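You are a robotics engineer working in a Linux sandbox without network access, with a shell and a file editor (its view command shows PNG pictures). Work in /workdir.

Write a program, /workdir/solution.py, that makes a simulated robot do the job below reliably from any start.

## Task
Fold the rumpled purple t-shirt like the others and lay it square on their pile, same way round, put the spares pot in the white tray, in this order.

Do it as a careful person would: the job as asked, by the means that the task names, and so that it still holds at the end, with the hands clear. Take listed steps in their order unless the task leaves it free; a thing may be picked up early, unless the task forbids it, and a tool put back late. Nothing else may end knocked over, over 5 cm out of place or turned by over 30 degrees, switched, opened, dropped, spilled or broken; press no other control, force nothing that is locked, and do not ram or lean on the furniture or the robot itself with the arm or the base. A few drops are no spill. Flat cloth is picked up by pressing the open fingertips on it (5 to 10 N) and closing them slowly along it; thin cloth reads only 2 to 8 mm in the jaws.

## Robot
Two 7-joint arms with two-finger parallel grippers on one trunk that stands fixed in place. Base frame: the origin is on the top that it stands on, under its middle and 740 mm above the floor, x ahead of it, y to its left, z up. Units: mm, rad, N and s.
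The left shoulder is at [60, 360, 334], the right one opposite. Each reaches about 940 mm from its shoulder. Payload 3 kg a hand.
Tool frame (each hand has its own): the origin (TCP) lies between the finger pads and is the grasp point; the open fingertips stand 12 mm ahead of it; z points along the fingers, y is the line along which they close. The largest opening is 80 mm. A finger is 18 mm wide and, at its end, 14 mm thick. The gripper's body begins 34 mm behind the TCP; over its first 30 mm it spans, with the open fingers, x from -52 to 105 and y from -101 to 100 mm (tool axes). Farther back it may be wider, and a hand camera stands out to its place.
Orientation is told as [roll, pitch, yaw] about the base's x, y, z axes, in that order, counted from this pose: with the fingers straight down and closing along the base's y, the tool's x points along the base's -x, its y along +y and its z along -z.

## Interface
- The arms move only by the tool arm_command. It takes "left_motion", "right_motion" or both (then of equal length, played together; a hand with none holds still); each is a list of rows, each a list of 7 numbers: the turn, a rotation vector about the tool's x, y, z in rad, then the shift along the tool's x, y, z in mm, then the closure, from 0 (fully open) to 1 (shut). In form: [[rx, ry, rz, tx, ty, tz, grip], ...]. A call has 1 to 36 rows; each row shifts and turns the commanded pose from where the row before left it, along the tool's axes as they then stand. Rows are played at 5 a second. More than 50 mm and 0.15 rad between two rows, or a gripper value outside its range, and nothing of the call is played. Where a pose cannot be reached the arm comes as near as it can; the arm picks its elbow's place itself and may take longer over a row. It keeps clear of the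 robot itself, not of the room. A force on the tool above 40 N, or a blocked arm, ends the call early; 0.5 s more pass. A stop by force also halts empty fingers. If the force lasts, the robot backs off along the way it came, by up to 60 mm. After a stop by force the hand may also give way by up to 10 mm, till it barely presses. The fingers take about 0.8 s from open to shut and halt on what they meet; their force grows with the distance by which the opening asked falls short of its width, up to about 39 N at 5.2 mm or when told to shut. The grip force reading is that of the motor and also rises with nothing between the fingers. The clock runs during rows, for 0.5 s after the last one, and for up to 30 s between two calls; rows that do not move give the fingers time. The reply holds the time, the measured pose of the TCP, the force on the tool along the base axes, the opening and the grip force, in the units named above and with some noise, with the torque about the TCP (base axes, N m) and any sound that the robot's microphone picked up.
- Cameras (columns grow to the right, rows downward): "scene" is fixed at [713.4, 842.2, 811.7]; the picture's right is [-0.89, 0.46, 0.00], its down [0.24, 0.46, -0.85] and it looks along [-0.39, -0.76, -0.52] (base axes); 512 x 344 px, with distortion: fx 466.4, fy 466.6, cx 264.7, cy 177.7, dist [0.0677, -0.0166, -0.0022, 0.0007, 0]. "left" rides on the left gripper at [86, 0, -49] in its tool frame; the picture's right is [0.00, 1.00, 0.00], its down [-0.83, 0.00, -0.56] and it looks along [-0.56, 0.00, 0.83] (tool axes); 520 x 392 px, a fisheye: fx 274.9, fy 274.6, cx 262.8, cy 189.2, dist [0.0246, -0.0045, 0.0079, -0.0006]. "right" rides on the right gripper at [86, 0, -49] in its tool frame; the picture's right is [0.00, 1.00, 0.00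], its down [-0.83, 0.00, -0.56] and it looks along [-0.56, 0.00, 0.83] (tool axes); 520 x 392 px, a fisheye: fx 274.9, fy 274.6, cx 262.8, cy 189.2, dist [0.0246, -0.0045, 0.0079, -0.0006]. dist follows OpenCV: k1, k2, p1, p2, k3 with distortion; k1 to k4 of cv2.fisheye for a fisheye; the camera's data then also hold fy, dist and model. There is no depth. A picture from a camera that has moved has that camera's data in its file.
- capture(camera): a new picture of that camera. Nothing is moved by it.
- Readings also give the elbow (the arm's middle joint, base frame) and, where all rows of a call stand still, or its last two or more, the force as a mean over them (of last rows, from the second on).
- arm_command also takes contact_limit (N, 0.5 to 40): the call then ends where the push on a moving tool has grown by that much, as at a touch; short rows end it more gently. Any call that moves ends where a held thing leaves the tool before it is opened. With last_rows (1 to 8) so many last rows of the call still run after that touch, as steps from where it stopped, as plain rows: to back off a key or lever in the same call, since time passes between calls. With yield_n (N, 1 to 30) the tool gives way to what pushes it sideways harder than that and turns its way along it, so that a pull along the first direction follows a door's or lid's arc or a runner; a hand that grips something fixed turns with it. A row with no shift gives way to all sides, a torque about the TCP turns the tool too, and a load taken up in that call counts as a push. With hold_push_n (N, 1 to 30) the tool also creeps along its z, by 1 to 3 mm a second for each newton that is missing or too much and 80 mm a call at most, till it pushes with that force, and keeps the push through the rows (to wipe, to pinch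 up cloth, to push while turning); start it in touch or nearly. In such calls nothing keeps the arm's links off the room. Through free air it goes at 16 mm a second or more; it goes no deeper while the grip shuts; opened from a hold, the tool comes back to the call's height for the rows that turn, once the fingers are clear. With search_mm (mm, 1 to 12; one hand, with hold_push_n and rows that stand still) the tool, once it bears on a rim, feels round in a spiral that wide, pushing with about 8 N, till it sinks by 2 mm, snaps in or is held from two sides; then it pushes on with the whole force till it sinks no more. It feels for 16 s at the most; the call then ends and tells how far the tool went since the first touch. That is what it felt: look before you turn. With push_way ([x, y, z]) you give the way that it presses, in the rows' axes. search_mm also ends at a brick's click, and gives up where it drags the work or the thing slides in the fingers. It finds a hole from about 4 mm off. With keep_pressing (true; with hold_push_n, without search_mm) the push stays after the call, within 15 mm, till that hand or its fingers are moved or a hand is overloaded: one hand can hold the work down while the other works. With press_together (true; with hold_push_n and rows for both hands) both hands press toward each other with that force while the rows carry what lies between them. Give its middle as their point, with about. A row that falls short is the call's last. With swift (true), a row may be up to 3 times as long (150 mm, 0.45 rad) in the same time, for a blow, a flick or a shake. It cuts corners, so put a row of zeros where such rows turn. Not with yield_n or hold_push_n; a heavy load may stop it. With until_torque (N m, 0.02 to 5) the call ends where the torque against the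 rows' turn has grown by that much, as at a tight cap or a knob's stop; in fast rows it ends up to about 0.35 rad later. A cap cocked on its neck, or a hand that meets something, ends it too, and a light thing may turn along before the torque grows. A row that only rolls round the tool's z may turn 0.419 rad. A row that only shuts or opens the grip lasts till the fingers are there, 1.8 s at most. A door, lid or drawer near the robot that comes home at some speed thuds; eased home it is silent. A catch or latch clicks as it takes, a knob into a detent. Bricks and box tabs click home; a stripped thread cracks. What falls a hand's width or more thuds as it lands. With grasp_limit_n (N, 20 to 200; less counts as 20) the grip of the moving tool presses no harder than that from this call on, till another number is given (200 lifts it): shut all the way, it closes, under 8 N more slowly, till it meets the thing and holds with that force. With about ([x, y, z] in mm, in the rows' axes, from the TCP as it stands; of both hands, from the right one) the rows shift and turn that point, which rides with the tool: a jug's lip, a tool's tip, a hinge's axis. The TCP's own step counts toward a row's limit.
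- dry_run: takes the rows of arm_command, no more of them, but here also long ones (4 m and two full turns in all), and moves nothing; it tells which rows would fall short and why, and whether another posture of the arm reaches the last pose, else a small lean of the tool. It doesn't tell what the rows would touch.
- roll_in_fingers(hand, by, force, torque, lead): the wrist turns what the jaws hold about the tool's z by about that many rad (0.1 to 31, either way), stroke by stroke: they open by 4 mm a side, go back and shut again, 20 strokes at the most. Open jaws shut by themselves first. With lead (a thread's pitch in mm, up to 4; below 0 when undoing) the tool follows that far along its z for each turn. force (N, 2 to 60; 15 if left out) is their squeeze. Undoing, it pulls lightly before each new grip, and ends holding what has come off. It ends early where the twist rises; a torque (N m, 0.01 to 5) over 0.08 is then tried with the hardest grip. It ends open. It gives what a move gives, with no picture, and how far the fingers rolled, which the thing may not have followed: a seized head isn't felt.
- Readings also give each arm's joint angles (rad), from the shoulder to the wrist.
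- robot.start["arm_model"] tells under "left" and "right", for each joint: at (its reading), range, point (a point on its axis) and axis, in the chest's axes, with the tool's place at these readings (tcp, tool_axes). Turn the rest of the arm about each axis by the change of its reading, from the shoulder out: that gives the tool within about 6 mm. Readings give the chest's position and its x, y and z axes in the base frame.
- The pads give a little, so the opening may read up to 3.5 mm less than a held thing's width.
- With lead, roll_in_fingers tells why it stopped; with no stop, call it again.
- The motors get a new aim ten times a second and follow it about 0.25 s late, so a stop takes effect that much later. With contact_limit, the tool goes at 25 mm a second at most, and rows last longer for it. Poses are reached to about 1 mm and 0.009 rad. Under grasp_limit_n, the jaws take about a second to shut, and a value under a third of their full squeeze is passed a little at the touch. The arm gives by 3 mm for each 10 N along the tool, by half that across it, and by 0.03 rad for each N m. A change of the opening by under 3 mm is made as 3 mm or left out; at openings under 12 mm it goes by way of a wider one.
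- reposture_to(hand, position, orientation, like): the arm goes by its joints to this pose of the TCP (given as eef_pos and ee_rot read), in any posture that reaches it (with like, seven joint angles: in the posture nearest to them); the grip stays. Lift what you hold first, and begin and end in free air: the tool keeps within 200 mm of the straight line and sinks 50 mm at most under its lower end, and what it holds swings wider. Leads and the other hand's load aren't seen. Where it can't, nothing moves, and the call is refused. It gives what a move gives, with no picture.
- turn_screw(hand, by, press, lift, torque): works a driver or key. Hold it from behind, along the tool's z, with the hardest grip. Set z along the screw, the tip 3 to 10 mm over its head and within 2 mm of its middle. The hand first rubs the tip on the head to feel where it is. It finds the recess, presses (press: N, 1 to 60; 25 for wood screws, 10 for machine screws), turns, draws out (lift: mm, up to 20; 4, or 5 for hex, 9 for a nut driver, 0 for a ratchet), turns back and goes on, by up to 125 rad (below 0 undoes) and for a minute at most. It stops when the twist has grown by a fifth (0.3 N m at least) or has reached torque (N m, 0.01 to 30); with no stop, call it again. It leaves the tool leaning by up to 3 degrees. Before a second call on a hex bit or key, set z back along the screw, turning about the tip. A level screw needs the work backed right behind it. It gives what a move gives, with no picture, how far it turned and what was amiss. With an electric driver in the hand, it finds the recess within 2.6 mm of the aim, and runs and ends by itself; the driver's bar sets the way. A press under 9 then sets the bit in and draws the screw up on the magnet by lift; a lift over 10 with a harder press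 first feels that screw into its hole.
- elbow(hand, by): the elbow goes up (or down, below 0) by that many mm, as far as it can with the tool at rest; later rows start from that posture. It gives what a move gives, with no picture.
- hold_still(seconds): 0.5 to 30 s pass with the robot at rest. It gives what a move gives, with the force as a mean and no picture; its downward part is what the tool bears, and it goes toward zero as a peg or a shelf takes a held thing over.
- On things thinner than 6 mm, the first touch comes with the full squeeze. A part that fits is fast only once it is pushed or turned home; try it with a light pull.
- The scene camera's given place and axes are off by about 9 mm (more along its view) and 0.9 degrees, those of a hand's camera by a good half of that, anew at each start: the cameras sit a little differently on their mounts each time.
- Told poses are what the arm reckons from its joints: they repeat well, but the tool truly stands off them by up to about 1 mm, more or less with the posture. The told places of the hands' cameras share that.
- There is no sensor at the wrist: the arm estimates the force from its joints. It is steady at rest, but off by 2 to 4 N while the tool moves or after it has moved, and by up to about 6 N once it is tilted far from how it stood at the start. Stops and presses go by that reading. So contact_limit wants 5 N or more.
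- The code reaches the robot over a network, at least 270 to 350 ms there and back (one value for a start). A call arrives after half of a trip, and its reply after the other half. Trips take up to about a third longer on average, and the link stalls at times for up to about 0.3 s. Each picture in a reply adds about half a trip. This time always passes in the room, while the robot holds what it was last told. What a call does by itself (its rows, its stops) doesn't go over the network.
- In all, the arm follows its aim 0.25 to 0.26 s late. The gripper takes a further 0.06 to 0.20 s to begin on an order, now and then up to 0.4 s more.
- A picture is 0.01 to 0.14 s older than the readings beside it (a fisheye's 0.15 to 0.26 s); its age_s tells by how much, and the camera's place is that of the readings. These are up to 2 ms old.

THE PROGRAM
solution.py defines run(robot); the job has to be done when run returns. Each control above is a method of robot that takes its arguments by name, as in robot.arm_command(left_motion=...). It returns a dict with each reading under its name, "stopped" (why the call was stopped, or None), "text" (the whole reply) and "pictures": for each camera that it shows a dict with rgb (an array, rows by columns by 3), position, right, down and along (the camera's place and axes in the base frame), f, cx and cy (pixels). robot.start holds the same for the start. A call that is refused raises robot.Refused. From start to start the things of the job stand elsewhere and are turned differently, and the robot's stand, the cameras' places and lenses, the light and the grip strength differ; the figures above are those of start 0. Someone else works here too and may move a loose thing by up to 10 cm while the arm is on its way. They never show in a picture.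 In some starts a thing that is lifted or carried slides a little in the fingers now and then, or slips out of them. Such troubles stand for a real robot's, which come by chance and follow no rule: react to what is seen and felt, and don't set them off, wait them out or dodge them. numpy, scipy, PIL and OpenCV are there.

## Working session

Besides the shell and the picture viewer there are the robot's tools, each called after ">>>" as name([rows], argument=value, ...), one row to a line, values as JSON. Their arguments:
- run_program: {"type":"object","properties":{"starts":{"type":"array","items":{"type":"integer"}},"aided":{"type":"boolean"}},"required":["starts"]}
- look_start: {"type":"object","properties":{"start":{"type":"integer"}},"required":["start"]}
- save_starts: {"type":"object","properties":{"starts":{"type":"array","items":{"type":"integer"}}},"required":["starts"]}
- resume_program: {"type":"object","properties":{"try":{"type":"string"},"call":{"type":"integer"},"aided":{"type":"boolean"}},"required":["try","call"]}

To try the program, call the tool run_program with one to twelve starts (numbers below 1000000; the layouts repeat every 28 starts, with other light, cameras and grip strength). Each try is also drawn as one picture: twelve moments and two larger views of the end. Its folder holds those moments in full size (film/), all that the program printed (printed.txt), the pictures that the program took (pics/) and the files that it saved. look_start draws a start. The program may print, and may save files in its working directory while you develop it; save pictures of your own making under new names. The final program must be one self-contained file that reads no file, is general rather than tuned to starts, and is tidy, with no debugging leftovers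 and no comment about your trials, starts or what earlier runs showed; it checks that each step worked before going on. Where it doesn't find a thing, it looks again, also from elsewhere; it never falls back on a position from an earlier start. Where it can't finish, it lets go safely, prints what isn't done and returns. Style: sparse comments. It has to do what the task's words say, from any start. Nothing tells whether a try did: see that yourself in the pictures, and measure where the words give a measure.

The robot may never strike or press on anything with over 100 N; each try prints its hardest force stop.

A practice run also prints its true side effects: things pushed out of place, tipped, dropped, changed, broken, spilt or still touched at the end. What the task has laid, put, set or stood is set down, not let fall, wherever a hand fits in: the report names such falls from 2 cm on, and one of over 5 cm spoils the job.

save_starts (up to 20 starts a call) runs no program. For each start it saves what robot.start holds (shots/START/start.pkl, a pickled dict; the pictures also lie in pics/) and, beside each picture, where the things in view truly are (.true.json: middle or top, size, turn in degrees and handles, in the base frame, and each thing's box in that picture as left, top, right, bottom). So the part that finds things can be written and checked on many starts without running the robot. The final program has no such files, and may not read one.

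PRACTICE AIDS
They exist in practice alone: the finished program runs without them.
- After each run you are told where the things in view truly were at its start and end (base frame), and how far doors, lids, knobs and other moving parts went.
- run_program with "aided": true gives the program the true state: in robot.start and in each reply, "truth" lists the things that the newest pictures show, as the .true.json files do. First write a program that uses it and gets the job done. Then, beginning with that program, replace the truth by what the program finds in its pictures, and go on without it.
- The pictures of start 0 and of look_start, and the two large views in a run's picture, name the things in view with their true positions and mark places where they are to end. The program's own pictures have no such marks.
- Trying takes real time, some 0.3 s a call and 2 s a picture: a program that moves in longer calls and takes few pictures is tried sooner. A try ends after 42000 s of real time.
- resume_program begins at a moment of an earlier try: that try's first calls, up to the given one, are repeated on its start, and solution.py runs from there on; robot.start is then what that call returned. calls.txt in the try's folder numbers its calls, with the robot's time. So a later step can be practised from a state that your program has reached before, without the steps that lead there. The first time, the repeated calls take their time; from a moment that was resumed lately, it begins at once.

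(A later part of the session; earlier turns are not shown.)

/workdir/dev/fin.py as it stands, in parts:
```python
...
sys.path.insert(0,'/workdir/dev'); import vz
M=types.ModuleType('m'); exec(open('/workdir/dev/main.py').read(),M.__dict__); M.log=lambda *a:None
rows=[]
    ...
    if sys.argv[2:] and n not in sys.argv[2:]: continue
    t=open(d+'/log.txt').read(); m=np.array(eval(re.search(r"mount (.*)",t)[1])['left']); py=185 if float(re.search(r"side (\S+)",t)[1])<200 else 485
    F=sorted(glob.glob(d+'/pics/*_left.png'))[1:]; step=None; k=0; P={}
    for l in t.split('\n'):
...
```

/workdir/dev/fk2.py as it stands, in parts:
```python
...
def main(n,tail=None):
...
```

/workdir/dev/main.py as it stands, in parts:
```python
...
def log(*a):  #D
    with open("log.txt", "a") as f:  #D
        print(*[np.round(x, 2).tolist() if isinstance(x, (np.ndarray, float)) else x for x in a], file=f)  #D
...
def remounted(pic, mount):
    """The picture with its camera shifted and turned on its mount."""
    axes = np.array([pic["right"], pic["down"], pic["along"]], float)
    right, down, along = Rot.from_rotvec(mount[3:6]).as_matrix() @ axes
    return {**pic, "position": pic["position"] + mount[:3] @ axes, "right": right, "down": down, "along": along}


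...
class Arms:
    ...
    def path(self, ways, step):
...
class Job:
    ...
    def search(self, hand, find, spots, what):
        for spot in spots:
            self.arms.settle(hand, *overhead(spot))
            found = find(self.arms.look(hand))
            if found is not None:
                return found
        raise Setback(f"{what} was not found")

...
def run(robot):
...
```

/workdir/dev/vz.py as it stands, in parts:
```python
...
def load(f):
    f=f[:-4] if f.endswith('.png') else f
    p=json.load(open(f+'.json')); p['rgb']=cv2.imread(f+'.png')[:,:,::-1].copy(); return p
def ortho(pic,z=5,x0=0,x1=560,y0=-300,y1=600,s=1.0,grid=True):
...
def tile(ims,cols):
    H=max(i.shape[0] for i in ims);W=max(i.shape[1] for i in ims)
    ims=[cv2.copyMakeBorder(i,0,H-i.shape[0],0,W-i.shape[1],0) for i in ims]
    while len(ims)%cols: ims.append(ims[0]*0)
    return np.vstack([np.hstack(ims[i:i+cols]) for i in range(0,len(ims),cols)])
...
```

View /tmp/m.png

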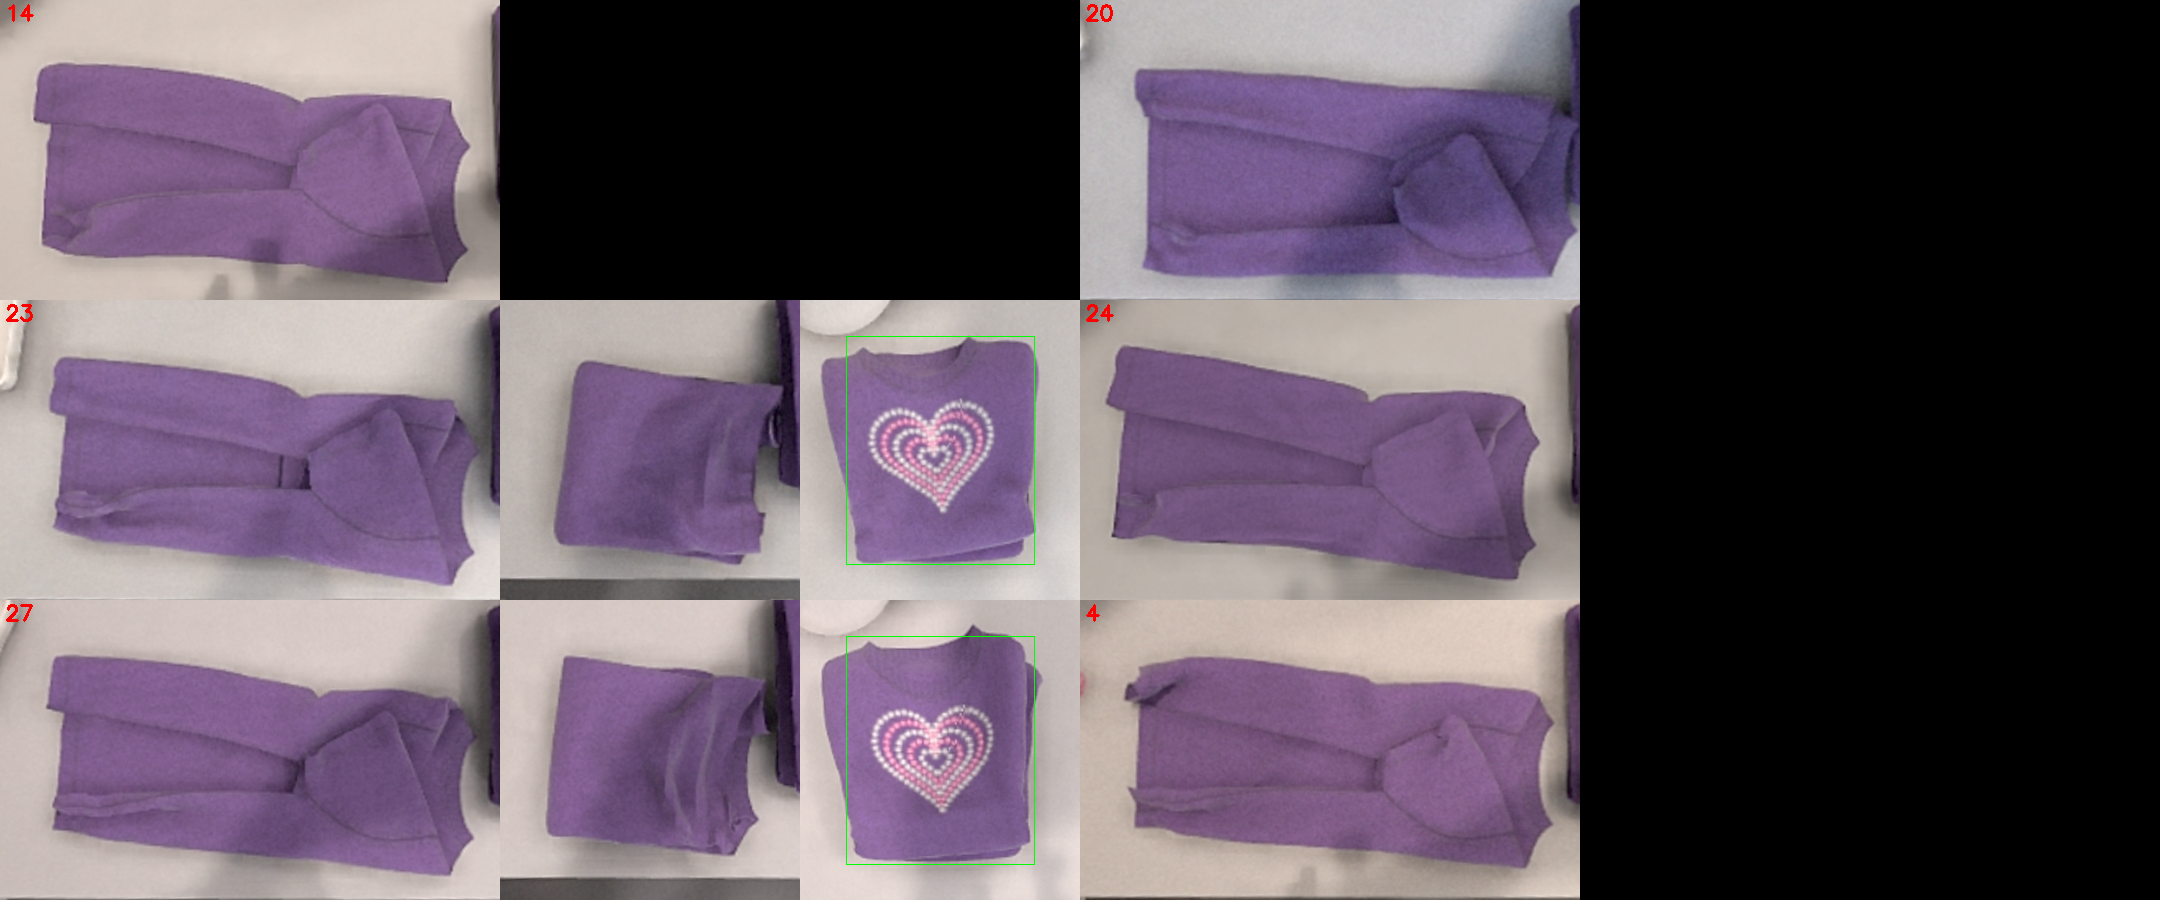

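```bash
cd /workdir/dev; cat fake.py; cat kin.py | head -60
```

```text
"""Kinematic stand-in for the robot: replays a program's motions and prints clearances."""
import pickle,json,sys,numpy as np
import kin
from kin import fk,ik,Rot,euler,orient
BS={h:np.sign(fk(h,np.array([0,0,0,2,0,1.3,0]))[3][5][1])*(-1 if h=='left' else 1) for h in('left','right')}
SS={'left':0,'right':0}
def spheres(h,q):
    p,R,pts,ax=fk(h,q); S,U,E,W,J=pts[1],pts[2],pts[3],pts[5],pts[6]
    a5=ax[4]*np.sign(ax[4]@(W-E)); F=W-384*a5
    o={'U':(U,62),'Um':((S+U)/2,62),'E':(E,68),'F':(F,60),'Fm':((F+W)/2,55),'W':(W,62),'W2':(W-90*a5,65),'J':(J,52),'J2':(J-R[:,2]*50,48),'fl':(p-R[:,2]*130,46)}
    a6=ax[5]*BS[h]; o['B']=(W+85*a6,47); o['B1']=(W+45*a6,52); o['B2']=(W-110*a5+88*a6,34); o['B3']=(W-220*a5+45*a6,48); o['W2']=(W-20*a5,52); o['W']=(W,52); del o['Fm']
    o['S1']=(S+60*ax[1],62); o['S2']=(S-60*ax[1],62); o['S3']=(S-[0,0,70]+35*ax[1]*SS[h],62); o['S4']=(S-[0,0,150],62)
    o['E1']=(E+55*ax[3],62); o['E2']=(E-55*ax[3],62); o['F2']=(F+110*a5,58); o['J3']=(J+R[:,2]*45,45); o['J4']=(J-R[:,2]*20,45)
    for k,y in enumerate((-75,-35,0,35,75)): o['h%d'%k]=(p+R@[0,y,-60],27)
    o['box']=(p+R@[-36,0,-55],18); o['cam']=(p+R@[88,0,-50],18)
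    return o
class Fake:
    class Refused(Exception): pass
    def __init__(s,n,typeB=None):
        s.start=pickle.load(open(f'/workdir/shots/{n}/start.pkl','rb'))
        s.start['truth']=json.load(open(f'/workdir/shots/{n}/pics/000_scene.true.json'))['things']
        s.B=s.start['truth'][0]['centre'][1]<-60
        s.q={h:np.array(s.start[h+'_joint angles']) for h in ('left','right')}
        s.cmd={h:(np.array(s.start[h+'_eef_pos']),orient(*s.start[h+'_ee_rot'])) for h in s.q}
        s.g={h:0 for h in s.q}; s.t=0; s.n=0
    def margins(s):
        m={}; sp={h:spheres(h,s.q[h]) for h in s.q}; py=185 if s.B else 485
        def put(k,v):
            m[k]=min(m.get(k,1e9),v)
        for h,o in sp.items():
            by=360 if h=='left' else -360
            for k,(c,r) in o.items():
                put(h[0]+':back',c[0]-r+200); put(h[0]+':side',c[1]-r+(845 if s.B else 545))
                put(h[0]+':table:'+k,np.hypot(max(0,c[0]-471),max(0,c[2],-30-c[2]))-r)
                put(h[0]+':pile:'+k,np.linalg.norm(np.maximum(0,[abs(c[0]-273)-118,abs(c[1]-py)-98,c[2]-42]))-r)
                put(h[0]+':post:'+k,np.hypot(c[0],c[1])-r-(62 if c[2]<160 else 25))
                if k not in('U','Um','E','F','Fm','W2','E1','E2','F2','B3','S1','S2','S3','S4'): put(h[0]+':own:'+k,np.linalg.norm([c[0]-60,c[1]-by,max(0,c[2]-400)])-r-75)
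                if h=='left':
                    for k2,(c2,r2) in sp['right'].items(): put('arms:'+k+'-'+k2,np.linalg.norm(c-c2)-r-r2)
            rg=np.array(kin.M[h]['range'])
            for j in range(7): put(h[0]+':j%d'%(j+1),min(s.q[h][j]-rg[j,0],rg[j,1]-s.q[h][j])*200)
        return m
    def reply(s):
        r={'clock':round(s.t,1),'stopped':None,'text':'','pictures':{}}
        for h in s.q:
            p,R,pts,_=fk(h,s.q[h]); r.update({h+'_eef_pos':p.round(1).tolist(),h+'_ee_rot':euler(R).tolist(),h+'_force':[0,0,0],h+'_width':max(3,80*(1-s.g[h])),h+'_joint angles':s.q[h].tolist(),h+'_elbow':pts[3].tolist()})
        return r
    def arm_command(s,left_motion=None,right_motion=None,**kw):
        mo={h:m for h,m in(('left',left_motion),('right',right_motion)) if m}; n=len(list(mo.values())[0]); worst={}; s.n+=1
        for i in range(n):
            for h,m in mo.items():
                p,R=s.cmd[h]; r=np.array(m[i]); s.cmd[h]=p+R@r[3:6],R@Rot.from_rotvec(r[:3]).as_matrix(); s.g[h]=r[6]
                lim=3 if kw.get('swift') else 1
                assert np.linalg.norm(r[3:6])<=50*lim and np.linalg.norm(r[:3])<=.15*lim,(h,i,r)
                s.q[h],e,er=ik(h,*s.cmd[h],s.q[h],15); worst[h[0]+':reach']=min(worst.get(h[0]+':reach',99),99 if e<3 and er<.02 else -max(e,er*100))
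            for k,v in s.margins().items(): worst[k]=min(worst.get(k,1e9),v)
        s.t+=n*.2+.8
        grp={}
        for k,v in worst.items():
            kk=':'.join(k.split(':')[:(1 if k.startswith('arms') else 2)])
            if v<(8 if 'table' in k or 'pile' in k else 45 if 'arms' in k else 25) and v<grp.get(kk,(0,1e9))[1]: grp[kk]=(k,v)
        print(s.n,'t=%.0f'%s.t,' '.join('%s %s'%(h[0],s.cmd[h][0].round().astype(int).tolist()) for h in mo),' '.join('%s=%.0f'%x for x in grp.values()))
        return s.reply()
    def hold_still(s,seconds): s.t+=seconds; return s.reply()
    def capture(s,camera):
        s.n+=1; s.t+=.4; t=dict(s.start['truth'][0]); t.update(s.script.pop(0) if s.script else {})
        return {'pictures':{camera:s.start['pictures'][camera]},'truth':[t]}
    script=[]
import pickle,numpy as np
from scipy.spatial.transform import Rotation as Rot
from scipy.optimize import least_squares
exec(open('/workdir/dev/lib0.py').read())
S=pickle.load(open('/workdir/shots/0/start.pkl','rb'))
M=S['arm_model']; CH=np.array(S['chest position'])
def rot(a,t):
    K=np.array([[0,-a[2],a[1]],[a[2],0,-a[0]],[-a[1],a[0],0]]); return np.eye(3)+np.sin(t)*K+(1-np.cos(t))*K@K
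def fk(h,q):
    m=M[h]; R=np.eye(3); t=CH.copy(); pts=[];ax=[]
    for i in range(7):
        a=np.array(m['axis'][i]);a=a/np.linalg.norm(a);p=np.array(m['point'][i])
        pts.append(R@p+t);ax.append(R@a)
        Ri=rot(a,q[i]-m['at'][i]); t=t+R@(p-Ri@p); R=R@Ri
    return R@np.array(m['tcp'])+t, R@np.array(m['tool_axes']).T, np.array(pts),np.array(ax)
def ik(h,p,Q,q0=None,it=80):
    q=np.array(M[h]['at'] if q0 is None else q0,float); rg=np.array(M[h]['range'])
    for _ in range(it):
        a,R,pts,ax=fk(h,q)
        e=np.r_[(p-a)/300,Rot.from_matrix(Q@R.T).as_rotvec()]
        if np.abs(e).max()<1e-3: break
        J=np.vstack([np.cross(ax,a-pts).T/300,ax.T])
        w=np.ones(7)
        for k in range(3):
            Jw=J*w; dq=w*(Jw.T@np.linalg.solve(Jw@Jw.T+1e-3*np.eye(6),e))
            dq*=min(1,0.2/np.abs(dq).max())
            bad=((q+dq<rg[:,0]+.02)|(q+dq>rg[:,1]-.02))&(w>0)
            if not bad.any(): break
            w[bad]=0
        q=np.clip(q+dq,rg[:,0]+.02,rg[:,1]-.02)
    a,R,pts,ax=fk(h,q)
    return q,np.linalg.norm(a-p),np.linalg.norm(Rot.from_matrix(Q@R.T).as_rotvec())
def walk(h,poses,q=None,verbose=True):
    q=np.array(M[h]['at']) if q is None else q
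    for p,Q in poses:
        a,R,_,_=fk(h,q); w=Rot.from_matrix(R.T@Q).as_rotvec(); p=np.array(p,float); worst=0
        for s in np.linspace(0,1,16)[1:]:
            q,e,er=ik(h,a+(p-a)*s,R@Rot.from_rotvec(w*s).as_matrix(),q,20); worst=max(worst,e,er*100)
        pts=fk(h,q)[2]
        if verbose: print(h,p.round(),Q[:,2].round(1),'err %.0f worst %.0f'%(e,worst),q.round(2),'upper',pts[2].round(),'wrist',pts[5].round())
    return q
```

```bash
cd /workdir/dev; for n in 20 27 4; do echo == $n; sed -n '/STEP hang/,/STEP fold_in_half/p' ../runs/037_start$n/log.txt | cut -c1-215 | grep -v settle; done | head -150
```

```text
== 20
STEP hang
  r n=1 t=29.5 [560.0, -322.4, 279.8] off [0.0, 0.29, -0.2] w 80.1 F [-1.0, 0.5, -0.2] q [-0.1, 0.2, 0.0, 2.0, 0.5, 1.4, -1.9]
   look left [([[340.0, 92.0, 3.0], [281.0, 73.0, 2.0], [265.0, 145.0, 1.0], [309.0, -43.0, 2.0]], [235.0, 52.0, 2.0], [[398.0, 76.0, 15.0], [300.0, 173.0, 17.0], [176.0, 67.0, 11.0], [320.0, -46.0, 5.0]], 65.0)]
   cuff 0.48
  l n=13 t=36.0 [316.0, -37.7, 170.2] off [-0.98, -0.17, 0.2] w 48.1 F [-0.3, 0.5, 1.8] q [0.6, 0.1, 0.4, 2.5, -0.0, 0.6, -0.4]
   look left [([[340.0, 92.0, 3.0], [281.0, 73.0, 2.0], [265.0, 145.0, 1.0], [309.0, -43.0, 2.0]], [235.0, 52.0, 2.0], [[398.0, 76.0, 15.0], [300.0, 173.0, 17.0], [176.0, 67.0, 11.0], [320.0, -46.0, 5.0]], 65.0)]
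   cuff 0.48
cuff [318.45, -51.45] [-0.1, 0.99] [315.13, -52.33]
  l n=2 t=38.0 [314.0, -38.9, 90.8] off [-0.23, -0.54, 0.8] w 48.1 F [1.1, -0.7, -0.2] q [0.8, 0.3, 0.2, 2.5, -0.1, 0.4, -0.4]
  l n=10 t=42.2 [314.2, -39.2, 14.4] off [-0.03, -0.84, 2.1] w 3.6 F [2.3, -0.8, 5.9] q [0.8, 0.5, 0.1, 2.4, -0.3, 0.2, -0.3]
  l n=16 t=46.3 [390.3, 43.0, 660.0] off [0.3, 0.69, 0.0] w 3.4 F [-0.8, -1.3, -2.0] q [0.7, -0.4, -0.1, 1.8, 0.4, 1.5, -0.9]
STEP take_hem
  r n=7 t=49.3 [537.8, -62.4, 190.8] off [0.35, -1.47, 0.8] w 80.1 F [0.9, -0.1, 0.3] q [0.0, 0.6, 0.3, 1.7, 0.6, 1.6, -2.4]
   look right [([[352.0, 51.0, 305.0], [377.0, 56.0, 151.0], [378.0, 101.0, 178.0], [389.0, 36.0, 648.0]], [314.0, 25.0, 408.0], [[504.0, 65.0, 235.0], [424.0, 138.0, 197.0], [302.0, 34.0, 462.0], [339.0, -43.0, 280
  r n=8 t=53.1 [390.6, -88.1, 204.0] off [0.6, -0.41, 0.0] w 80.1 F [0.4, 0.8, 2.3] q [-0.0, -0.1, 0.4, 2.7, 1.7, 1.1, -2.6]
   look right [([[353.0, 51.0, 305.0], [375.0, 56.0, 151.0], [378.0, 102.0, 178.0], [389.0, 36.0, 648.0]], [314.0, 25.0, 408.0], [[504.0, 68.0, 236.0], [423.0, 141.0, 198.0], [302.0, 34.0, 462.0], [339.0, -42.0, 280
lowest [375.76, 57.07, 152.14] 0.37
  r n=7 t=57.4 [375.5, 56.6, 167.9] off [-0.26, -0.47, -0.24] w 2.1 F [0.4, -0.6, 2.2] q [0.1, 0.4, 0.5, 2.5, 2.1, 1.3, -3.0]
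STEP lay_diagonal
  l n=16 t=61.5 [429.7, 405.4, 454.4] off [-0.3, 0.3, -0.94] w 3.4 F [2.1, -3.2, -0.9] q [0.5, -0.3, -0.5, 2.0, -0.1, 1.9, -1.5]
  r n=16 t=61.5 [430.3, -63.6, 330.5] off [0.3, -0.91, 0.5] w 2.1 F [0.1, 1.3, -1.3] q [0.1, 0.1, 0.5, 2.0, 0.2, 1.6, -1.1]
  l n=15 t=65.5 [229.2, 163.5, 130.1] off [-0.8, 1.19, 0.1] w 3.4 F [1.4, -1.8, -1.7] q [0.9, -0.2, -0.2, 2.9, 0.4, 0.9, -1.2]
  r n=15 t=65.5 [220.0, -63.6, 80.5] off [0.0, -0.91, 0.5] w 2.1 F [0.3, -1.0, -0.3] q [0.3, 0.1, 0.6, 2.7, 0.5, 0.6, -1.1]
  l n=4 t=67.6 [289.4, 163.3, 230.3] off [-0.6, 0.99, 0.3] w 48.6 F [1.9, -3.5, -2.1] q [0.9, -0.3, -0.3, 2.7, 0.2, 1.2, -1.1]
STEP take_sleeve
  l n=13 t=71.0 [413.8, 127.1, 331.3] off [-0.1, -0.21, 0.01] w 48.6 F [1.6, -2.7, -1.6] q [0.7, -0.0, -0.2, 2.1, 0.2, 1.6, 0.4]
   look left [([[210.0, 141.0, 2.0], [208.0, -76.0, 51.0], [436.0, 175.0, 5.0], [183.0, 138.0, 7.0]], [250.0, 349.0, 4.0], [[208.0, -76.0, 51.0], [306.0, 346.0, 3.0], [194.0, 350.0, 10.0], [198.0, -71.0, 49.0]], 88.
   cuff 1.84
sleeve [439.69, 161.17] [-0.96, 0.27]
  l n=13 t=75.4 [423.3, 165.7, 99.0] off [-0.03, -0.08, -1.0] w 48.6 F [0.5, -0.1, 2.6] q [0.7, 0.1, -0.2, 2.7, 0.1, 0.3, -1.1]
  l n=10 t=79.7 [423.3, 165.3, 14.7] off [-0.03, -0.48, 2.4] w 3.4 F [-0.1, 0.2, 4.2] q [0.6, 0.4, -0.1, 2.6, 0.2, 0.1, -1.3]
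STEP spread
  l n=24 t=85.4 [560.6, 299.1, 227.1] off [0.6, -0.21, 0.1] w 3.4 F [3.3, -3.1, -0.1] q [0.5, 0.3, -0.5, 1.9, 0.2, 1.5, -1.6]
  r n=24 t=85.4 [575.1, -23.0, 120.6] off [0.1, -0.31, 0.6] w 2.1 F [-0.1, 0.6, 0.4] q [0.2, 0.7, 0.4, 1.7, -0.0, 1.1, -1.0]
  l n=13 t=88.8 [238.3, 299.4, 134.6] off [0.3, 0.09, -0.4] w 3.4 F [2.3, -3.0, 1.3] q [0.6, -0.4, -0.5, 3.0, -0.0, 1.1, -1.3]
  r n=13 t=88.8 [250.6, -22.9, 34.9] off [-0.4, -0.21, 0.9] w 2.1 F [0.1, 0.6, 0.1] q [0.4, 0.4, 0.6, 2.6, 0.2, 0.4, -0.8]
  l n=9 t=91.5 [384.8, 274.3, 26.6] off [0.8, -0.01, -0.4] w 3.4 F [2.1, -1.0, 1.1] q [0.7, 0.3, -0.4, 2.7, 0.5, 0.5, -1.7]
  r n=9 t=91.5 [258.8, -23.1, 24.4] off [-0.2, -0.41, 1.4] w 2.1 F [-0.7, -0.8, 2.8] q [0.3, 0.4, 0.6, 2.5, 0.2, 0.5, -0.9]
  l n=4 t=93.2 [407.8, 270.7, 64.7] off [0.16, 0.55, -0.3] w 39.5 F [2.1, -0.4, -0.2] q [0.7, 0.2, -0.5, 2.7, 0.3, 0.6, -1.6]
  r n=4 t=93.2 [282.1, -27.7, 61.6] off [-0.54, -0.85, 0.6] w 40.3 F [0.2, 0.3, -0.1] q [0.2, 0.3, 0.6, 2.5, 0.2, 0.6, -0.9]
  l n=3 t=94.8 [407.8, 270.6, 145.0] off [0.16, 0.45, 0.0] w 39.5 F [2.3, -2.2, 0.8] q [0.7, -0.1, -0.5, 2.7, 0.0, 0.8, -1.4]
  r n=3 t=94.8 [361.0, -58.9, 131.3] off [0.0, -1.21, 1.3] w 40.3 F [0.8, -0.1, 0.1] q [0.1, 0.2, 0.6, 2.4, 0.2, 0.9, -1.0]
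STEP fold_far_side
  l n=1 t=101.5 [404.0, 159.4, 341.5] off [0.1, 0.09, 0.21] w 47.6 F [2.1, -1.0, -2.8] q [0.5, -0.1, -0.0, 2.1, 0.2, 1.7, 0.4]
   look left [([[472.0, -31.0, 11.0], [268.0, -23.0, 3.0], [394.0, 284.0, 12.0], [478.0, 288.0, -114.0]], [348.0, 389.0, 6.0], [[474.0, 362.0, -2.0], [271.0, 379.0, 8.0], [228.0, -16.0, 17.0], [472.0, -31.0, 11.0]],
shirt neck [370.85, 386.45] hem [476.0, -38.0] diag 437.28 axis 85.1 near v [-113, -113, -111, -106, -104, -105, -103]
  l n=16 t=106.3 [600.1, 346.0, 0.2] off [0.1, -0.26, 0.2] w 79.6 F [0.3, -4.7, -3.8] q [-0.2, 1.1, -0.0, 1.4, 0.7, 1.7, 0.4]
  r n=16 t=106.3 [469.0, -23.3, 89.7] off [-0.22, 0.07, -0.3] w 40.3 F [0.1, 0.4, 0.8] q [0.5, 0.4, 0.2, 2.3, -0.1, 0.5, -0.8]
  l n=4 t=108.0 [570.1, 296.4, -123.7] off [1.1, 0.14, 0.44] w 79.6 F [1.0, -2.5, -3.5] q [-0.3, 1.3, 0.1, 1.4, 0.9, 1.5, 0.4]
   look left [([[472.0, -31.0, 11.0], [268.0, -23.0, 3.0], [394.0, 284.0, 12.0], [478.0, 288.0, -114.0]], [348.0, 389.0, 6.0], [[474.0, 362.0, -2.0], [271.0, 379.0, 8.0], [228.0, -16.0, 17.0], [472.0, -31.0, 11.0]],
tip [479.0, 286.26, -129.14] [479.0, 277.88, -103.66]
  l n=7 t=112.0 [477.1, 276.1, -103.6] off [0.22, 0.34, 0.06] w 2.6 F [0.2, -6.0, -3.4] q [-0.2, 1.4, 0.1, 1.3, 0.6, 1.9, 0.3]
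  r n=10 t=120.7 [469.6, -23.3, 14.5] off [0.38, 0.07, 2.2] w 3.4 F [0.2, 0.8, 4.6] q [0.6, 0.6, 0.1, 2.2, -0.1, 0.3, -0.8]
far fold 81.0 release -90.44 -26.32
  l n=34 t=128.4 [336.6, 297.9, 82.5] off [-0.3, -0.69, 0.5] w 2.6 F [0.4, -3.6, -3.6] q [-1.1, 0.4, 0.7, 2.7, 0.7, 1.1, -3.4]
  r n=34 t=128.4 [405.2, -13.6, 25.8] off [0.32, -0.69, -0.2] w 2.9 F [-0.1, 0.3, 0.5] q [1.2, 0.5, -0.4, 2.5, -0.4, 0.0, -0.3]
  l n=3 t=130.3 [352.8, 341.0, 103.1] off [0.36, -0.2, 0.05] w 39.5 F [0.2, -5.1, -2.9] q [-1.1, 0.4, 0.7, 2.6, 0.6, 1.2, -3.4]
  r n=4 t=132.0 [381.8, -11.3, 64.0] off [0.83, -0.44, 0.0] w 40.0 F [0.0, 0.3, 0.0] q [1.3, 0.4, -0.4, 2.5, -0.5, 0.1, -0.2]
  l n=7 t=134.3 [440.5, 293.8, 220.1] off [0.5, -0.51, 0.1] w 46.5 F [-1.4, -5.1, -3.7] q [-1.0, 0.1, 0.8, 2.4, 0.8, 1.5, -2.4]
  r n=7 t=134.3 [430.3, -118.3, 140.0] off [0.3, -0.61, 0.0] w 40.0 F [0.2, 0.1, -0.6] q [0.7, 0.1, -0.1, 2.5, 0.2, 0.7, -0.8]
STEP fold_in_half
== 27
STEP hang
  r n=1 t=30.4 [558.9, -320.4, 279.8] off [-0.1, 0.0, -0.2] w 80.1 F [-0.4, -0.2, 0.2] q [-0.1, 0.2, 0.0, 2.0, 0.5, 1.4, -1.9]
   look left [([[361.0, 72.0, 3.0], [300.0, 68.0, 2.0], [302.0, 142.0, 1.0], [297.0, -51.0, 2.0]], [249.0, 59.0, 2.0], [[413.0, 41.0, 15.0], [343.0, 160.0, 17.0], [196.0, 88.0, 11.0], [307.0, -57.0, 5.0]], 65.0)]
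   cuff 0.34
  l n=14 t=37.3 [306.4, -46.5, 169.6] off [-0.51, 0.17, -0.4] w 48.3 F [-0.8, 1.8, 0.0] q [0.7, 0.1, 0.3, 2.5, -0.0, 0.6, -0.7]
   look left [([[361.0, 72.0, 3.0], [300.0, 68.0, 2.0], [302.0, 142.0, 1.0], [297.0, -51.0, 2.0]], [249.0, 59.0, 2.0], [[413.0, 41.0, 15.0], [343.0, 160.0, 17.0], [196.0, 88.0, 11.0], [307.0, -57.0, 5.0]], 65.0)]
   cuff 0.45
cuff [304.52, -60.46] [0.17, 0.99] [300.16, -62.75]
  l n=2 t=39.3 [302.2, -48.7, 90.1] off [-0.47, 0.28, 0.1] w 48.3 F [-1.0, 2.8, 1.2] q [0.8, 0.3, 0.2, 2.5, -0.2, 0.4, -0.6]
  l n=10 t=44.0 [302.9, -49.1, 14.2] off [0.23, -0.12, 1.9] w 3.9 F [-1.2, 2.4, 4.3] q [0.9, 0.5, 0.1, 2.4, -0.3, 0.2, -0.5]
  l n=16 t=48.0 [389.6, 44.3, 660.5] off [0.6, -0.3, 0.5] w 3.9 F [-1.1, -0.1, -0.8] q [0.7, -0.4, -0.1, 1.8, 0.4, 1.5, -0.9]
STEP take_hem
  r n=7 t=50.3 [536.4, -58.8, 189.8] off [-0.05, -0.16, -0.2] w 80.1 F [0.3, -2.5, -0.6] q [0.1, 0.6, 0.3, 1.7, 0.6, 1.6, -2.4]
   look right [([[372.0, 55.0, 302.0], [400.0, 23.0, 149.0], [362.0, 92.0, 180.0], [389.0, 38.0, 649.0]], [324.0, 3.0, 411.0], [[480.0, 107.0, 238.0], [376.0, 155.0, 202.0], [321.0, -27.0, 289.0], [387.0, -41.0, 228
  r n=8 t=53.5 [388.8, -85.3, 203.9] off [-0.2, 0.1, -0.1] w 80.1 F [2.6, 1.1, 1.3] q [-0.0, -0.1, 0.4, 2.7, 1.7, 1.1, -2.7]
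   look right [([[373.0, 59.0, 302.0], [404.0, 22.0, 149.0], [363.0, 99.0, 180.0], [389.0, 38.0, 649.0]], [325.0, 7.0, 409.0], [[486.0, 95.0, 218.0], [378.0, 160.0, 203.0], [310.0, 14.0, 463.0], [387.0, -39.0, 228.0
lowest [401.09, 23.77, 151.69] 0.25
  r n=7 t=57.5 [400.5, 24.0, 167.4] off [-0.59, 0.23, -0.29] w 2.7 F [2.1, -0.9, 2.3] q [0.0, 0.4, 0.4, 2.5, 2.0, 1.3, -3.0]
STEP lay_diagonal
  l n=16 t=61.6 [430.1, 408.4, 456.6] off [1.1, 0.42, 1.1] w 3.9 F [0.4, -0.7, -0.1] q [0.5, -0.3, -0.5, 2.0, -0.1, 1.9, -1.6]
  r n=16 t=61.6 [429.3, -61.1, 329.5] off [0.3, -0.7, -0.5] w 2.7 F [-1.2, -0.6, -1.1] q [0.1, 0.1, 0.5, 2.0, 0.3, 1.6, -1.1]
  l n=15 t=65.5 [228.9, 166.3, 130.9] off [-0.1, 1.7, 0.9] w 3.9 F [-0.9, 0.8, 0.1] q [0.9, -0.2, -0.2, 2.9, 0.4, 0.9, -1.2]
  r n=15 t=65.5 [218.3, -61.0, 80.4] off [-0.7, -0.6, 0.4] w 2.7 F [0.9, -2.2, -0.6] q [0.3, 0.1, 0.6, 2.7, 0.5, 0.6, -1.0]
  l n=4 t=68.0 [290.0, 165.5, 230.9] off [1.0, 0.9, 0.9] w 47.7 F [0.2, 0.3, -1.9] q [0.8, -0.3, -0.3, 2.7, 0.2, 1.2, -1.1]
STEP take_sleeve
  l n=13 t=71.6 [413.5, 129.9, 331.7] off [0.6, 0.3, 0.41] w 47.7 F [0.0, 0.3, -1.2] q [0.7, -0.0, -0.2, 2.1, 0.2, 1.6, 0.4]
   look left [([[204.0, 141.0, 3.0], [210.0, -83.0, 70.0], [422.0, 161.0, 6.0], [213.0, 139.0, 24.0]], [246.0, 342.0, 2.0], [[422.0, 146.0, 7.0], [301.0, 335.0, 3.0], [209.0, 347.0, 36.0], [210.0, -83.0, 70.0]], 97.
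   cuff 2.24
sleeve [426.7, 147.98] [-0.96, 0.27]
  l n=13 t=76.0 [411.8, 152.9, 100.0] off [1.49, 0.41, 0.0] w 47.7 F [-0.9, 1.0, 0.4] q [0.7, 0.1, -0.1, 2.7, 0.0, 0.3, -1.1]
  l n=10 t=84.8 [411.6, 152.5, 15.1] off [1.29, 0.01, 2.8] w 4.8 F [-0.9, 1.1, 7.0] q [0.6, 0.4, -0.1, 2.6, 0.2, 0.1, -1.2]
STEP spread
  l n=24 t=90.5 [560.9, 302.1, 228.0] off [1.9, 0.5, 1.0] w 3.3 F [0.0, -1.4, -1.4] q [0.5, 0.3, -0.5, 1.9, 0.2, 1.5, -1.6]
  r n=24 t=90.5 [573.9, -20.0, 120.9] off [-0.1, 0.4, 0.9] w 2.7 F [0.4, -0.5, 0.7] q [0.2, 0.7, 0.4, 1.7, -0.0, 1.1, -1.0]
  l n=13 t=94.0 [240.2, 302.7, 135.8] off [1.5, 1.1, 0.8] w 3.3 F [0.8, -1.4, -0.8] q [0.6, -0.3, -0.4, 3.0, -0.0, 1.1, -1.3]
  r n=13 t=94.0 [249.0, -21.2, 34.8] off [-1.0, -0.8, 0.8] w 2.7 F [0.4, -0.3, 0.4] q [0.4, 0.4, 0.6, 2.6, 0.2, 0.4, -0.8]
  l n=9 t=96.8 [384.3, 277.7, 27.4] off [1.3, 1.1, 0.4] w 3.3 F [-1.3, -0.2, 0.0] q [0.7, 0.3, -0.4, 2.7, 0.4, 0.5, -1.7]
  r n=9 t=96.8 [257.3, -21.2, 23.9] off [-0.7, -0.8, 0.9] w 2.7 F [-1.0, -1.0, 0.1] q [0.3, 0.5, 0.6, 2.5, 0.2, 0.5, -0.9]
  l n=4 t=98.5 [408.1, 273.4, 64.8] off [1.46, 0.97, -0.2] w 40.2 F [-0.2, 0.9, -0.4] q [0.7, 0.2, -0.4, 2.7, 0.3, 0.6, -1.6]
  r n=4 t=98.5 [281.0, -25.7, 61.5] off [-0.64, -1.13, 0.5] w 39.6 F [0.1, -1.2, -2.9] q [0.2, 0.3, 0.6, 2.5, 0.2, 0.6, -0.9]
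  l n=3 t=99.9 [408.0, 273.7, 145.5] off [1.36, 1.27, 0.5] w 40.2 F [0.0, 0.1, -1.5] q [0.7, -0.1, -0.5, 2.7, 0.0, 0.8, -1.4]
  r n=3 t=99.9 [359.6, -56.3, 131.4] off [-0.4, -0.9, 1.4] w 39.6 F [-1.1, -0.4, -1.3] q [0.1, 0.2, 0.6, 2.4, 0.2, 0.9, -1.0]
STEP fold_far_side
  l n=1 t=106.8 [402.4, 161.5, 341.0] off [-0.5, -0.1, -0.29] w 48.3 F [1.1, 0.2, -1.3] q [0.4, -0.1, -0.0, 2.2, 0.2, 1.7, 0.4]
   look left [([[452.0, -56.0, 3.0], [263.0, -41.0, 15.0], [397.0, 287.0, 11.0], [486.0, 259.0, -115.0]], [355.0, 368.0, 2.0], [[471.0, 342.0, 1.0], [303.0, 384.0, 3.0], [213.0, -23.0, 3.0], [452.0, -56.0, 3.0]], 32
shirt neck [356.89, 380.24] hem [449.0, -55.0] diag 444.88 axis 83.14 near v [-96, -96, -94, -85, -81, -89, -87]
  l n=15 t=111.4 [599.3, 332.3, 0.2] off [0.3, 0.16, 0.2] w 80.1 F [0.8, -2.5, -0.2] q [-0.2, 1.1, -0.0, 1.4, 0.7, 1.6, 0.4]
  r n=15 t=111.4 [443.0, -40.3, 90.0] off [0.27, -0.16, 0.0] w 39.6 F [-1.3, -1.4, 0.2] q [0.5, 0.3, 0.2, 2.4, -0.1, 0.4, -0.8]
  l n=3 t=113.0 [567.8, 282.6, -108.0] off [-0.2, 0.46, -0.38] w 80.1 F [0.9, -2.0, -0.8] q [-0.2, 1.3, 0.1, 1.5, 0.9, 1.5, 0.4]
   look left [([[452.0, -56.0, 3.0], [263.0, -41.0, 15.0], [397.0, 287.0, 11.0], [486.0, 259.0, -115.0]], [355.0, 368.0, 2.0], [[471.0, 342.0, 1.0], [303.0, 384.0, 3.0], [213.0, -23.0, 3.0], [452.0, -56.0, 3.0]], 32
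tip [478.0, 272.14, -112.62] [478.0, 245.87, -115.42]
  l n=7 t=117.2 [475.7, 243.9, -116.0] off [-0.18, 0.15, -0.58] w 2.4 F [0.1, -1.5, -1.1] q [-0.2, 1.4, 0.1, 1.3, 0.6, 1.8, 0.3]
  r n=10 t=125.8 [443.0, -39.4, 15.0] off [0.27, 0.74, 2.7] w 5.4 F [-1.2, -0.1, 9.1] q [0.6, 0.5, 0.1, 2.3, -0.2, 0.3, -0.8]
far fold 86.32 release -105.63 -46.28
  l n=34 t=133.5 [297.7, 279.7, 82.0] off [-0.63, -1.2, 0.0] w 2.4 F [0.9, -0.7, -0.1] q [-1.0, 0.3, 0.7, 2.8, 0.8, 1.0, -3.5]
  r n=34 t=133.5 [377.5, -20.0, 25.7] off [0.29, 0.05, -0.3] w 2.7 F [0.8, 0.6, 1.6] q [1.2, 0.5, -0.4, 2.5, -0.5, -0.0, -0.2]
  l n=3 t=135.4 [313.7, 322.9, 103.3] off [-0.17, -0.6, 0.25] w 40.5 F [0.0, -1.7, -1.3] q [-1.1, 0.3, 0.7, 2.7, 0.7, 1.2, -3.5]
  r n=4 t=137.1 [353.9, -15.9, 63.8] off [0.51, 1.29, -0.2] w 39.9 F [1.6, 0.4, 0.2] q [1.4, 0.3, -0.5, 2.6, -0.5, 0.1, -0.2]
  l n=7 t=139.4 [439.7, 295.7, 220.2] off [0.7, -0.9, 0.2] w 46.5 F [-0.6, -2.3, 0.6] q [-1.0, 0.1, 0.7, 2.4, 0.8, 1.5, -2.4]
  r n=7 t=139.4 [429.2, -115.0, 140.8] off [0.2, 0.4, 0.8] w 39.9 F [-1.5, -1.0, -1.4] q [0.7, 0.1, -0.2, 2.5, 0.2, 0.7, -0.8]
STEP fold_in_half
== 4
STEP hang
  r n=1 t=29.9 [558.8, -624.7, 279.6] off [-0.2, 0.11, -0.4] w 80.1 F [1.4, -1.1, -0.8] q [-0.6, 0.5, 0.0, 1.5, 0.2, 1.7, -2.3]
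   look left [([[303.0, -112.0, 3.0], [248.0, -142.0, 2.0], [219.0, -74.0, 1.0], [297.0, -250.0, 2.0]], [207.0, -171.0, 2.0], [[363.0, -118.0, 15.0], [248.0, -41.0, 16.0], [146.0, -168.0, 11.0], [308.0, -252.0, 5.0]
   cuff 1.08
  l n=11 t=36.4 [302.1, -241.5, 170.2] off [-0.05, -0.1, 0.2] w 47.9 F [-0.6, -2.0, -0.5] q [1.1, 0.5, 0.1, 1.8, -0.1, 0.8, -0.0]
   look left [([[303.0, -112.0, 3.0], [248.0, -142.0, 2.0], [219.0, -74.0, 1.0], [297.0, -250.0, 2.0]], [207.0, -171.0, 2.0], [[363.0, -118.0, 15.0], [248.0, -41.0, 16.0], [146.0, -168.0, 11.0], [308.0, -252.0, 5.0]
   cuff 0.32
cuff [306.46, -254.72] [-0.31, 0.95] [305.77, -257.6]
  l n=2 t=38.3 [302.0, -244.8, 90.1] off [-0.04, -0.7, 0.1] w 47.9 F [-0.2, -2.2, 0.2] q [1.1, 0.6, 0.1, 1.8, -0.1, 0.7, -0.0]
  l n=10 t=42.7 [302.9, -244.4, 14.0] off [0.86, -0.3, 1.7] w 3.5 F [0.7, -1.6, 3.9] q [1.1, 0.8, 0.1, 1.8, -0.1, 0.6, 0.0]
  l n=16 t=46.8 [388.7, -99.2, 660.1] off [-0.3, 0.8, 0.1] w 3.1 F [-0.3, -1.5, -0.4] q [0.8, -0.1, 0.0, 1.5, 0.4, 1.4, -0.7]
STEP take_hem
  r n=10 t=49.6 [536.7, -202.2, 189.8] off [0.25, 1.04, -0.2] w 80.1 F [2.4, -0.7, 0.2] q [-0.3, 0.6, 0.4, 1.8, 0.4, 1.6, -2.5]
   look right [([[375.0, -108.0, 305.0], [389.0, -112.0, 153.0], [344.0, -34.0, 182.0], [388.0, -107.0, 648.0]], [337.0, -125.0, 405.0], [[477.0, -23.0, 236.0], [359.0, 7.0, 194.0], [331.0, -187.0, 298.0], [386.0, -
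  r n=8 t=52.6 [389.4, -230.5, 204.1] off [0.4, -0.5, 0.1] w 80.1 F [1.9, -2.7, -0.5] q [-0.5, -0.1, 0.3, 2.8, 1.3, 1.3, -2.7]
   look right [([[374.0, -107.0, 305.0], [389.0, -109.0, 153.0], [344.0, -32.0, 182.0], [388.0, -107.0, 648.0]], [337.0, -125.0, 405.0], [[478.0, -22.0, 236.0], [360.0, 8.0, 194.0], [331.0, -186.0, 298.0], [386.0, -
lowest [388.86, -110.01, 155.72] 0.65
  r n=7 t=56.6 [388.9, -110.0, 171.4] off [0.04, 0.01, -0.32] w 2.4 F [3.3, -3.3, -0.7] q [-0.3, 0.3, 0.5, 2.7, 1.6, 1.4, -3.0]
STEP lay_diagonal
  l n=16 t=60.6 [429.2, 99.0, 453.9] off [0.2, -0.2, -0.43] w 3.1 F [0.2, -1.0, 1.7] q [0.6, -0.0, -0.1, 1.8, 0.2, 1.9, -1.1]
  r n=16 t=60.6 [429.5, -365.4, 330.2] off [0.5, -0.59, 0.2] w 2.4 F [0.8, 0.5, -0.7] q [-0.5, -0.2, 0.4, 2.3, 0.1, 1.6, -1.7]
  l n=14 t=64.2 [229.6, -139.9, 129.3] off [0.6, -0.09, -0.7] w 3.1 F [-2.2, -2.1, 1.0] q [1.0, 0.4, 0.1, 2.1, 0.5, 1.0, -0.8]
  r n=14 t=64.2 [248.1, -364.5, 80.5] off [0.16, 0.31, 0.5] w 2.4 F [0.3, -1.0, -0.2] q [-0.5, -0.1, 0.5, 3.0, 0.1, 0.8, -1.6]
  l n=4 t=66.4 [289.9, -138.9, 229.9] off [0.9, 0.91, -0.1] w 47.6 F [0.8, -1.4, 0.1] q [1.0, 0.3, 0.0, 2.0, 0.5, 1.2, -0.8]
STEP take_sleeve
```

```bash
cd /workdir/dev; cat > spread.py <<'E'
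"""spread.py run...: the pictures of take_sleeve and of the spread shirt, from above."""
import sys,glob,re,types,numpy as np,cv2
sys.path.insert(0,'/workdir/dev'); import vz
M=types.ModuleType('m'); exec(open('/workdir/dev/main.py').read(),M.__dict__); M.log=lambda *a:None
rows=[]
for d in sorted(sum([glob.glob('/workdir/runs/%s*'%(a if 'start' in a else a+'_start')) for a in sys.argv[1:]],[])):
    if not d.split('start')[-1].isdigit(): continue
    n=d.split('start')[1]
    t=open(d+'/log.txt').read(); m=np.array(eval(re.search(r"mount (.*)",t)[1])['left']); py=185 if float(re.search(r"side (\S+)",t)[1])<200 else 485
    F=sorted(glob.glob(d+'/pics/*_left.png'))[1:]; step=None; k=0; P={}
    for l in t.split('\n'):
        if l.startswith('STEP'): step=l[5:]
        if 'look left' in l: P.setdefault(step,[]).append(F[k]); k+=1
    ims=[]
    for st,i,z,box in(('take_sleeve',0,4,(150,500,py-600,py-80)),('fold_far_side',0,4,(150,500,py-600,py-80))):
        if st in P:
            p=vz.load(P[st][i]); p={k:(np.array(v) if isinstance(v,list) else v) for k,v in p.items()}
            im=vz.ortho(M.remounted(p,m),z,*box,1.0,grid=False); im=np.clip((im/255.)**0.7*255,0,255).astype(np.uint8)
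        else: im=np.zeros((350,box[3]-box[2],3),np.uint8)
        ims.append(im)
    r=np.hstack(ims); cv2.putText(r,n,(5,20),0,0.7,(0,0,255),2); rows.append(r)
cv2.imwrite('/tmp/m.png',vz.tile(rows,1 if len(rows)<4 else 2))
E
python3 spread.py 037
```

```text
(no output)
```

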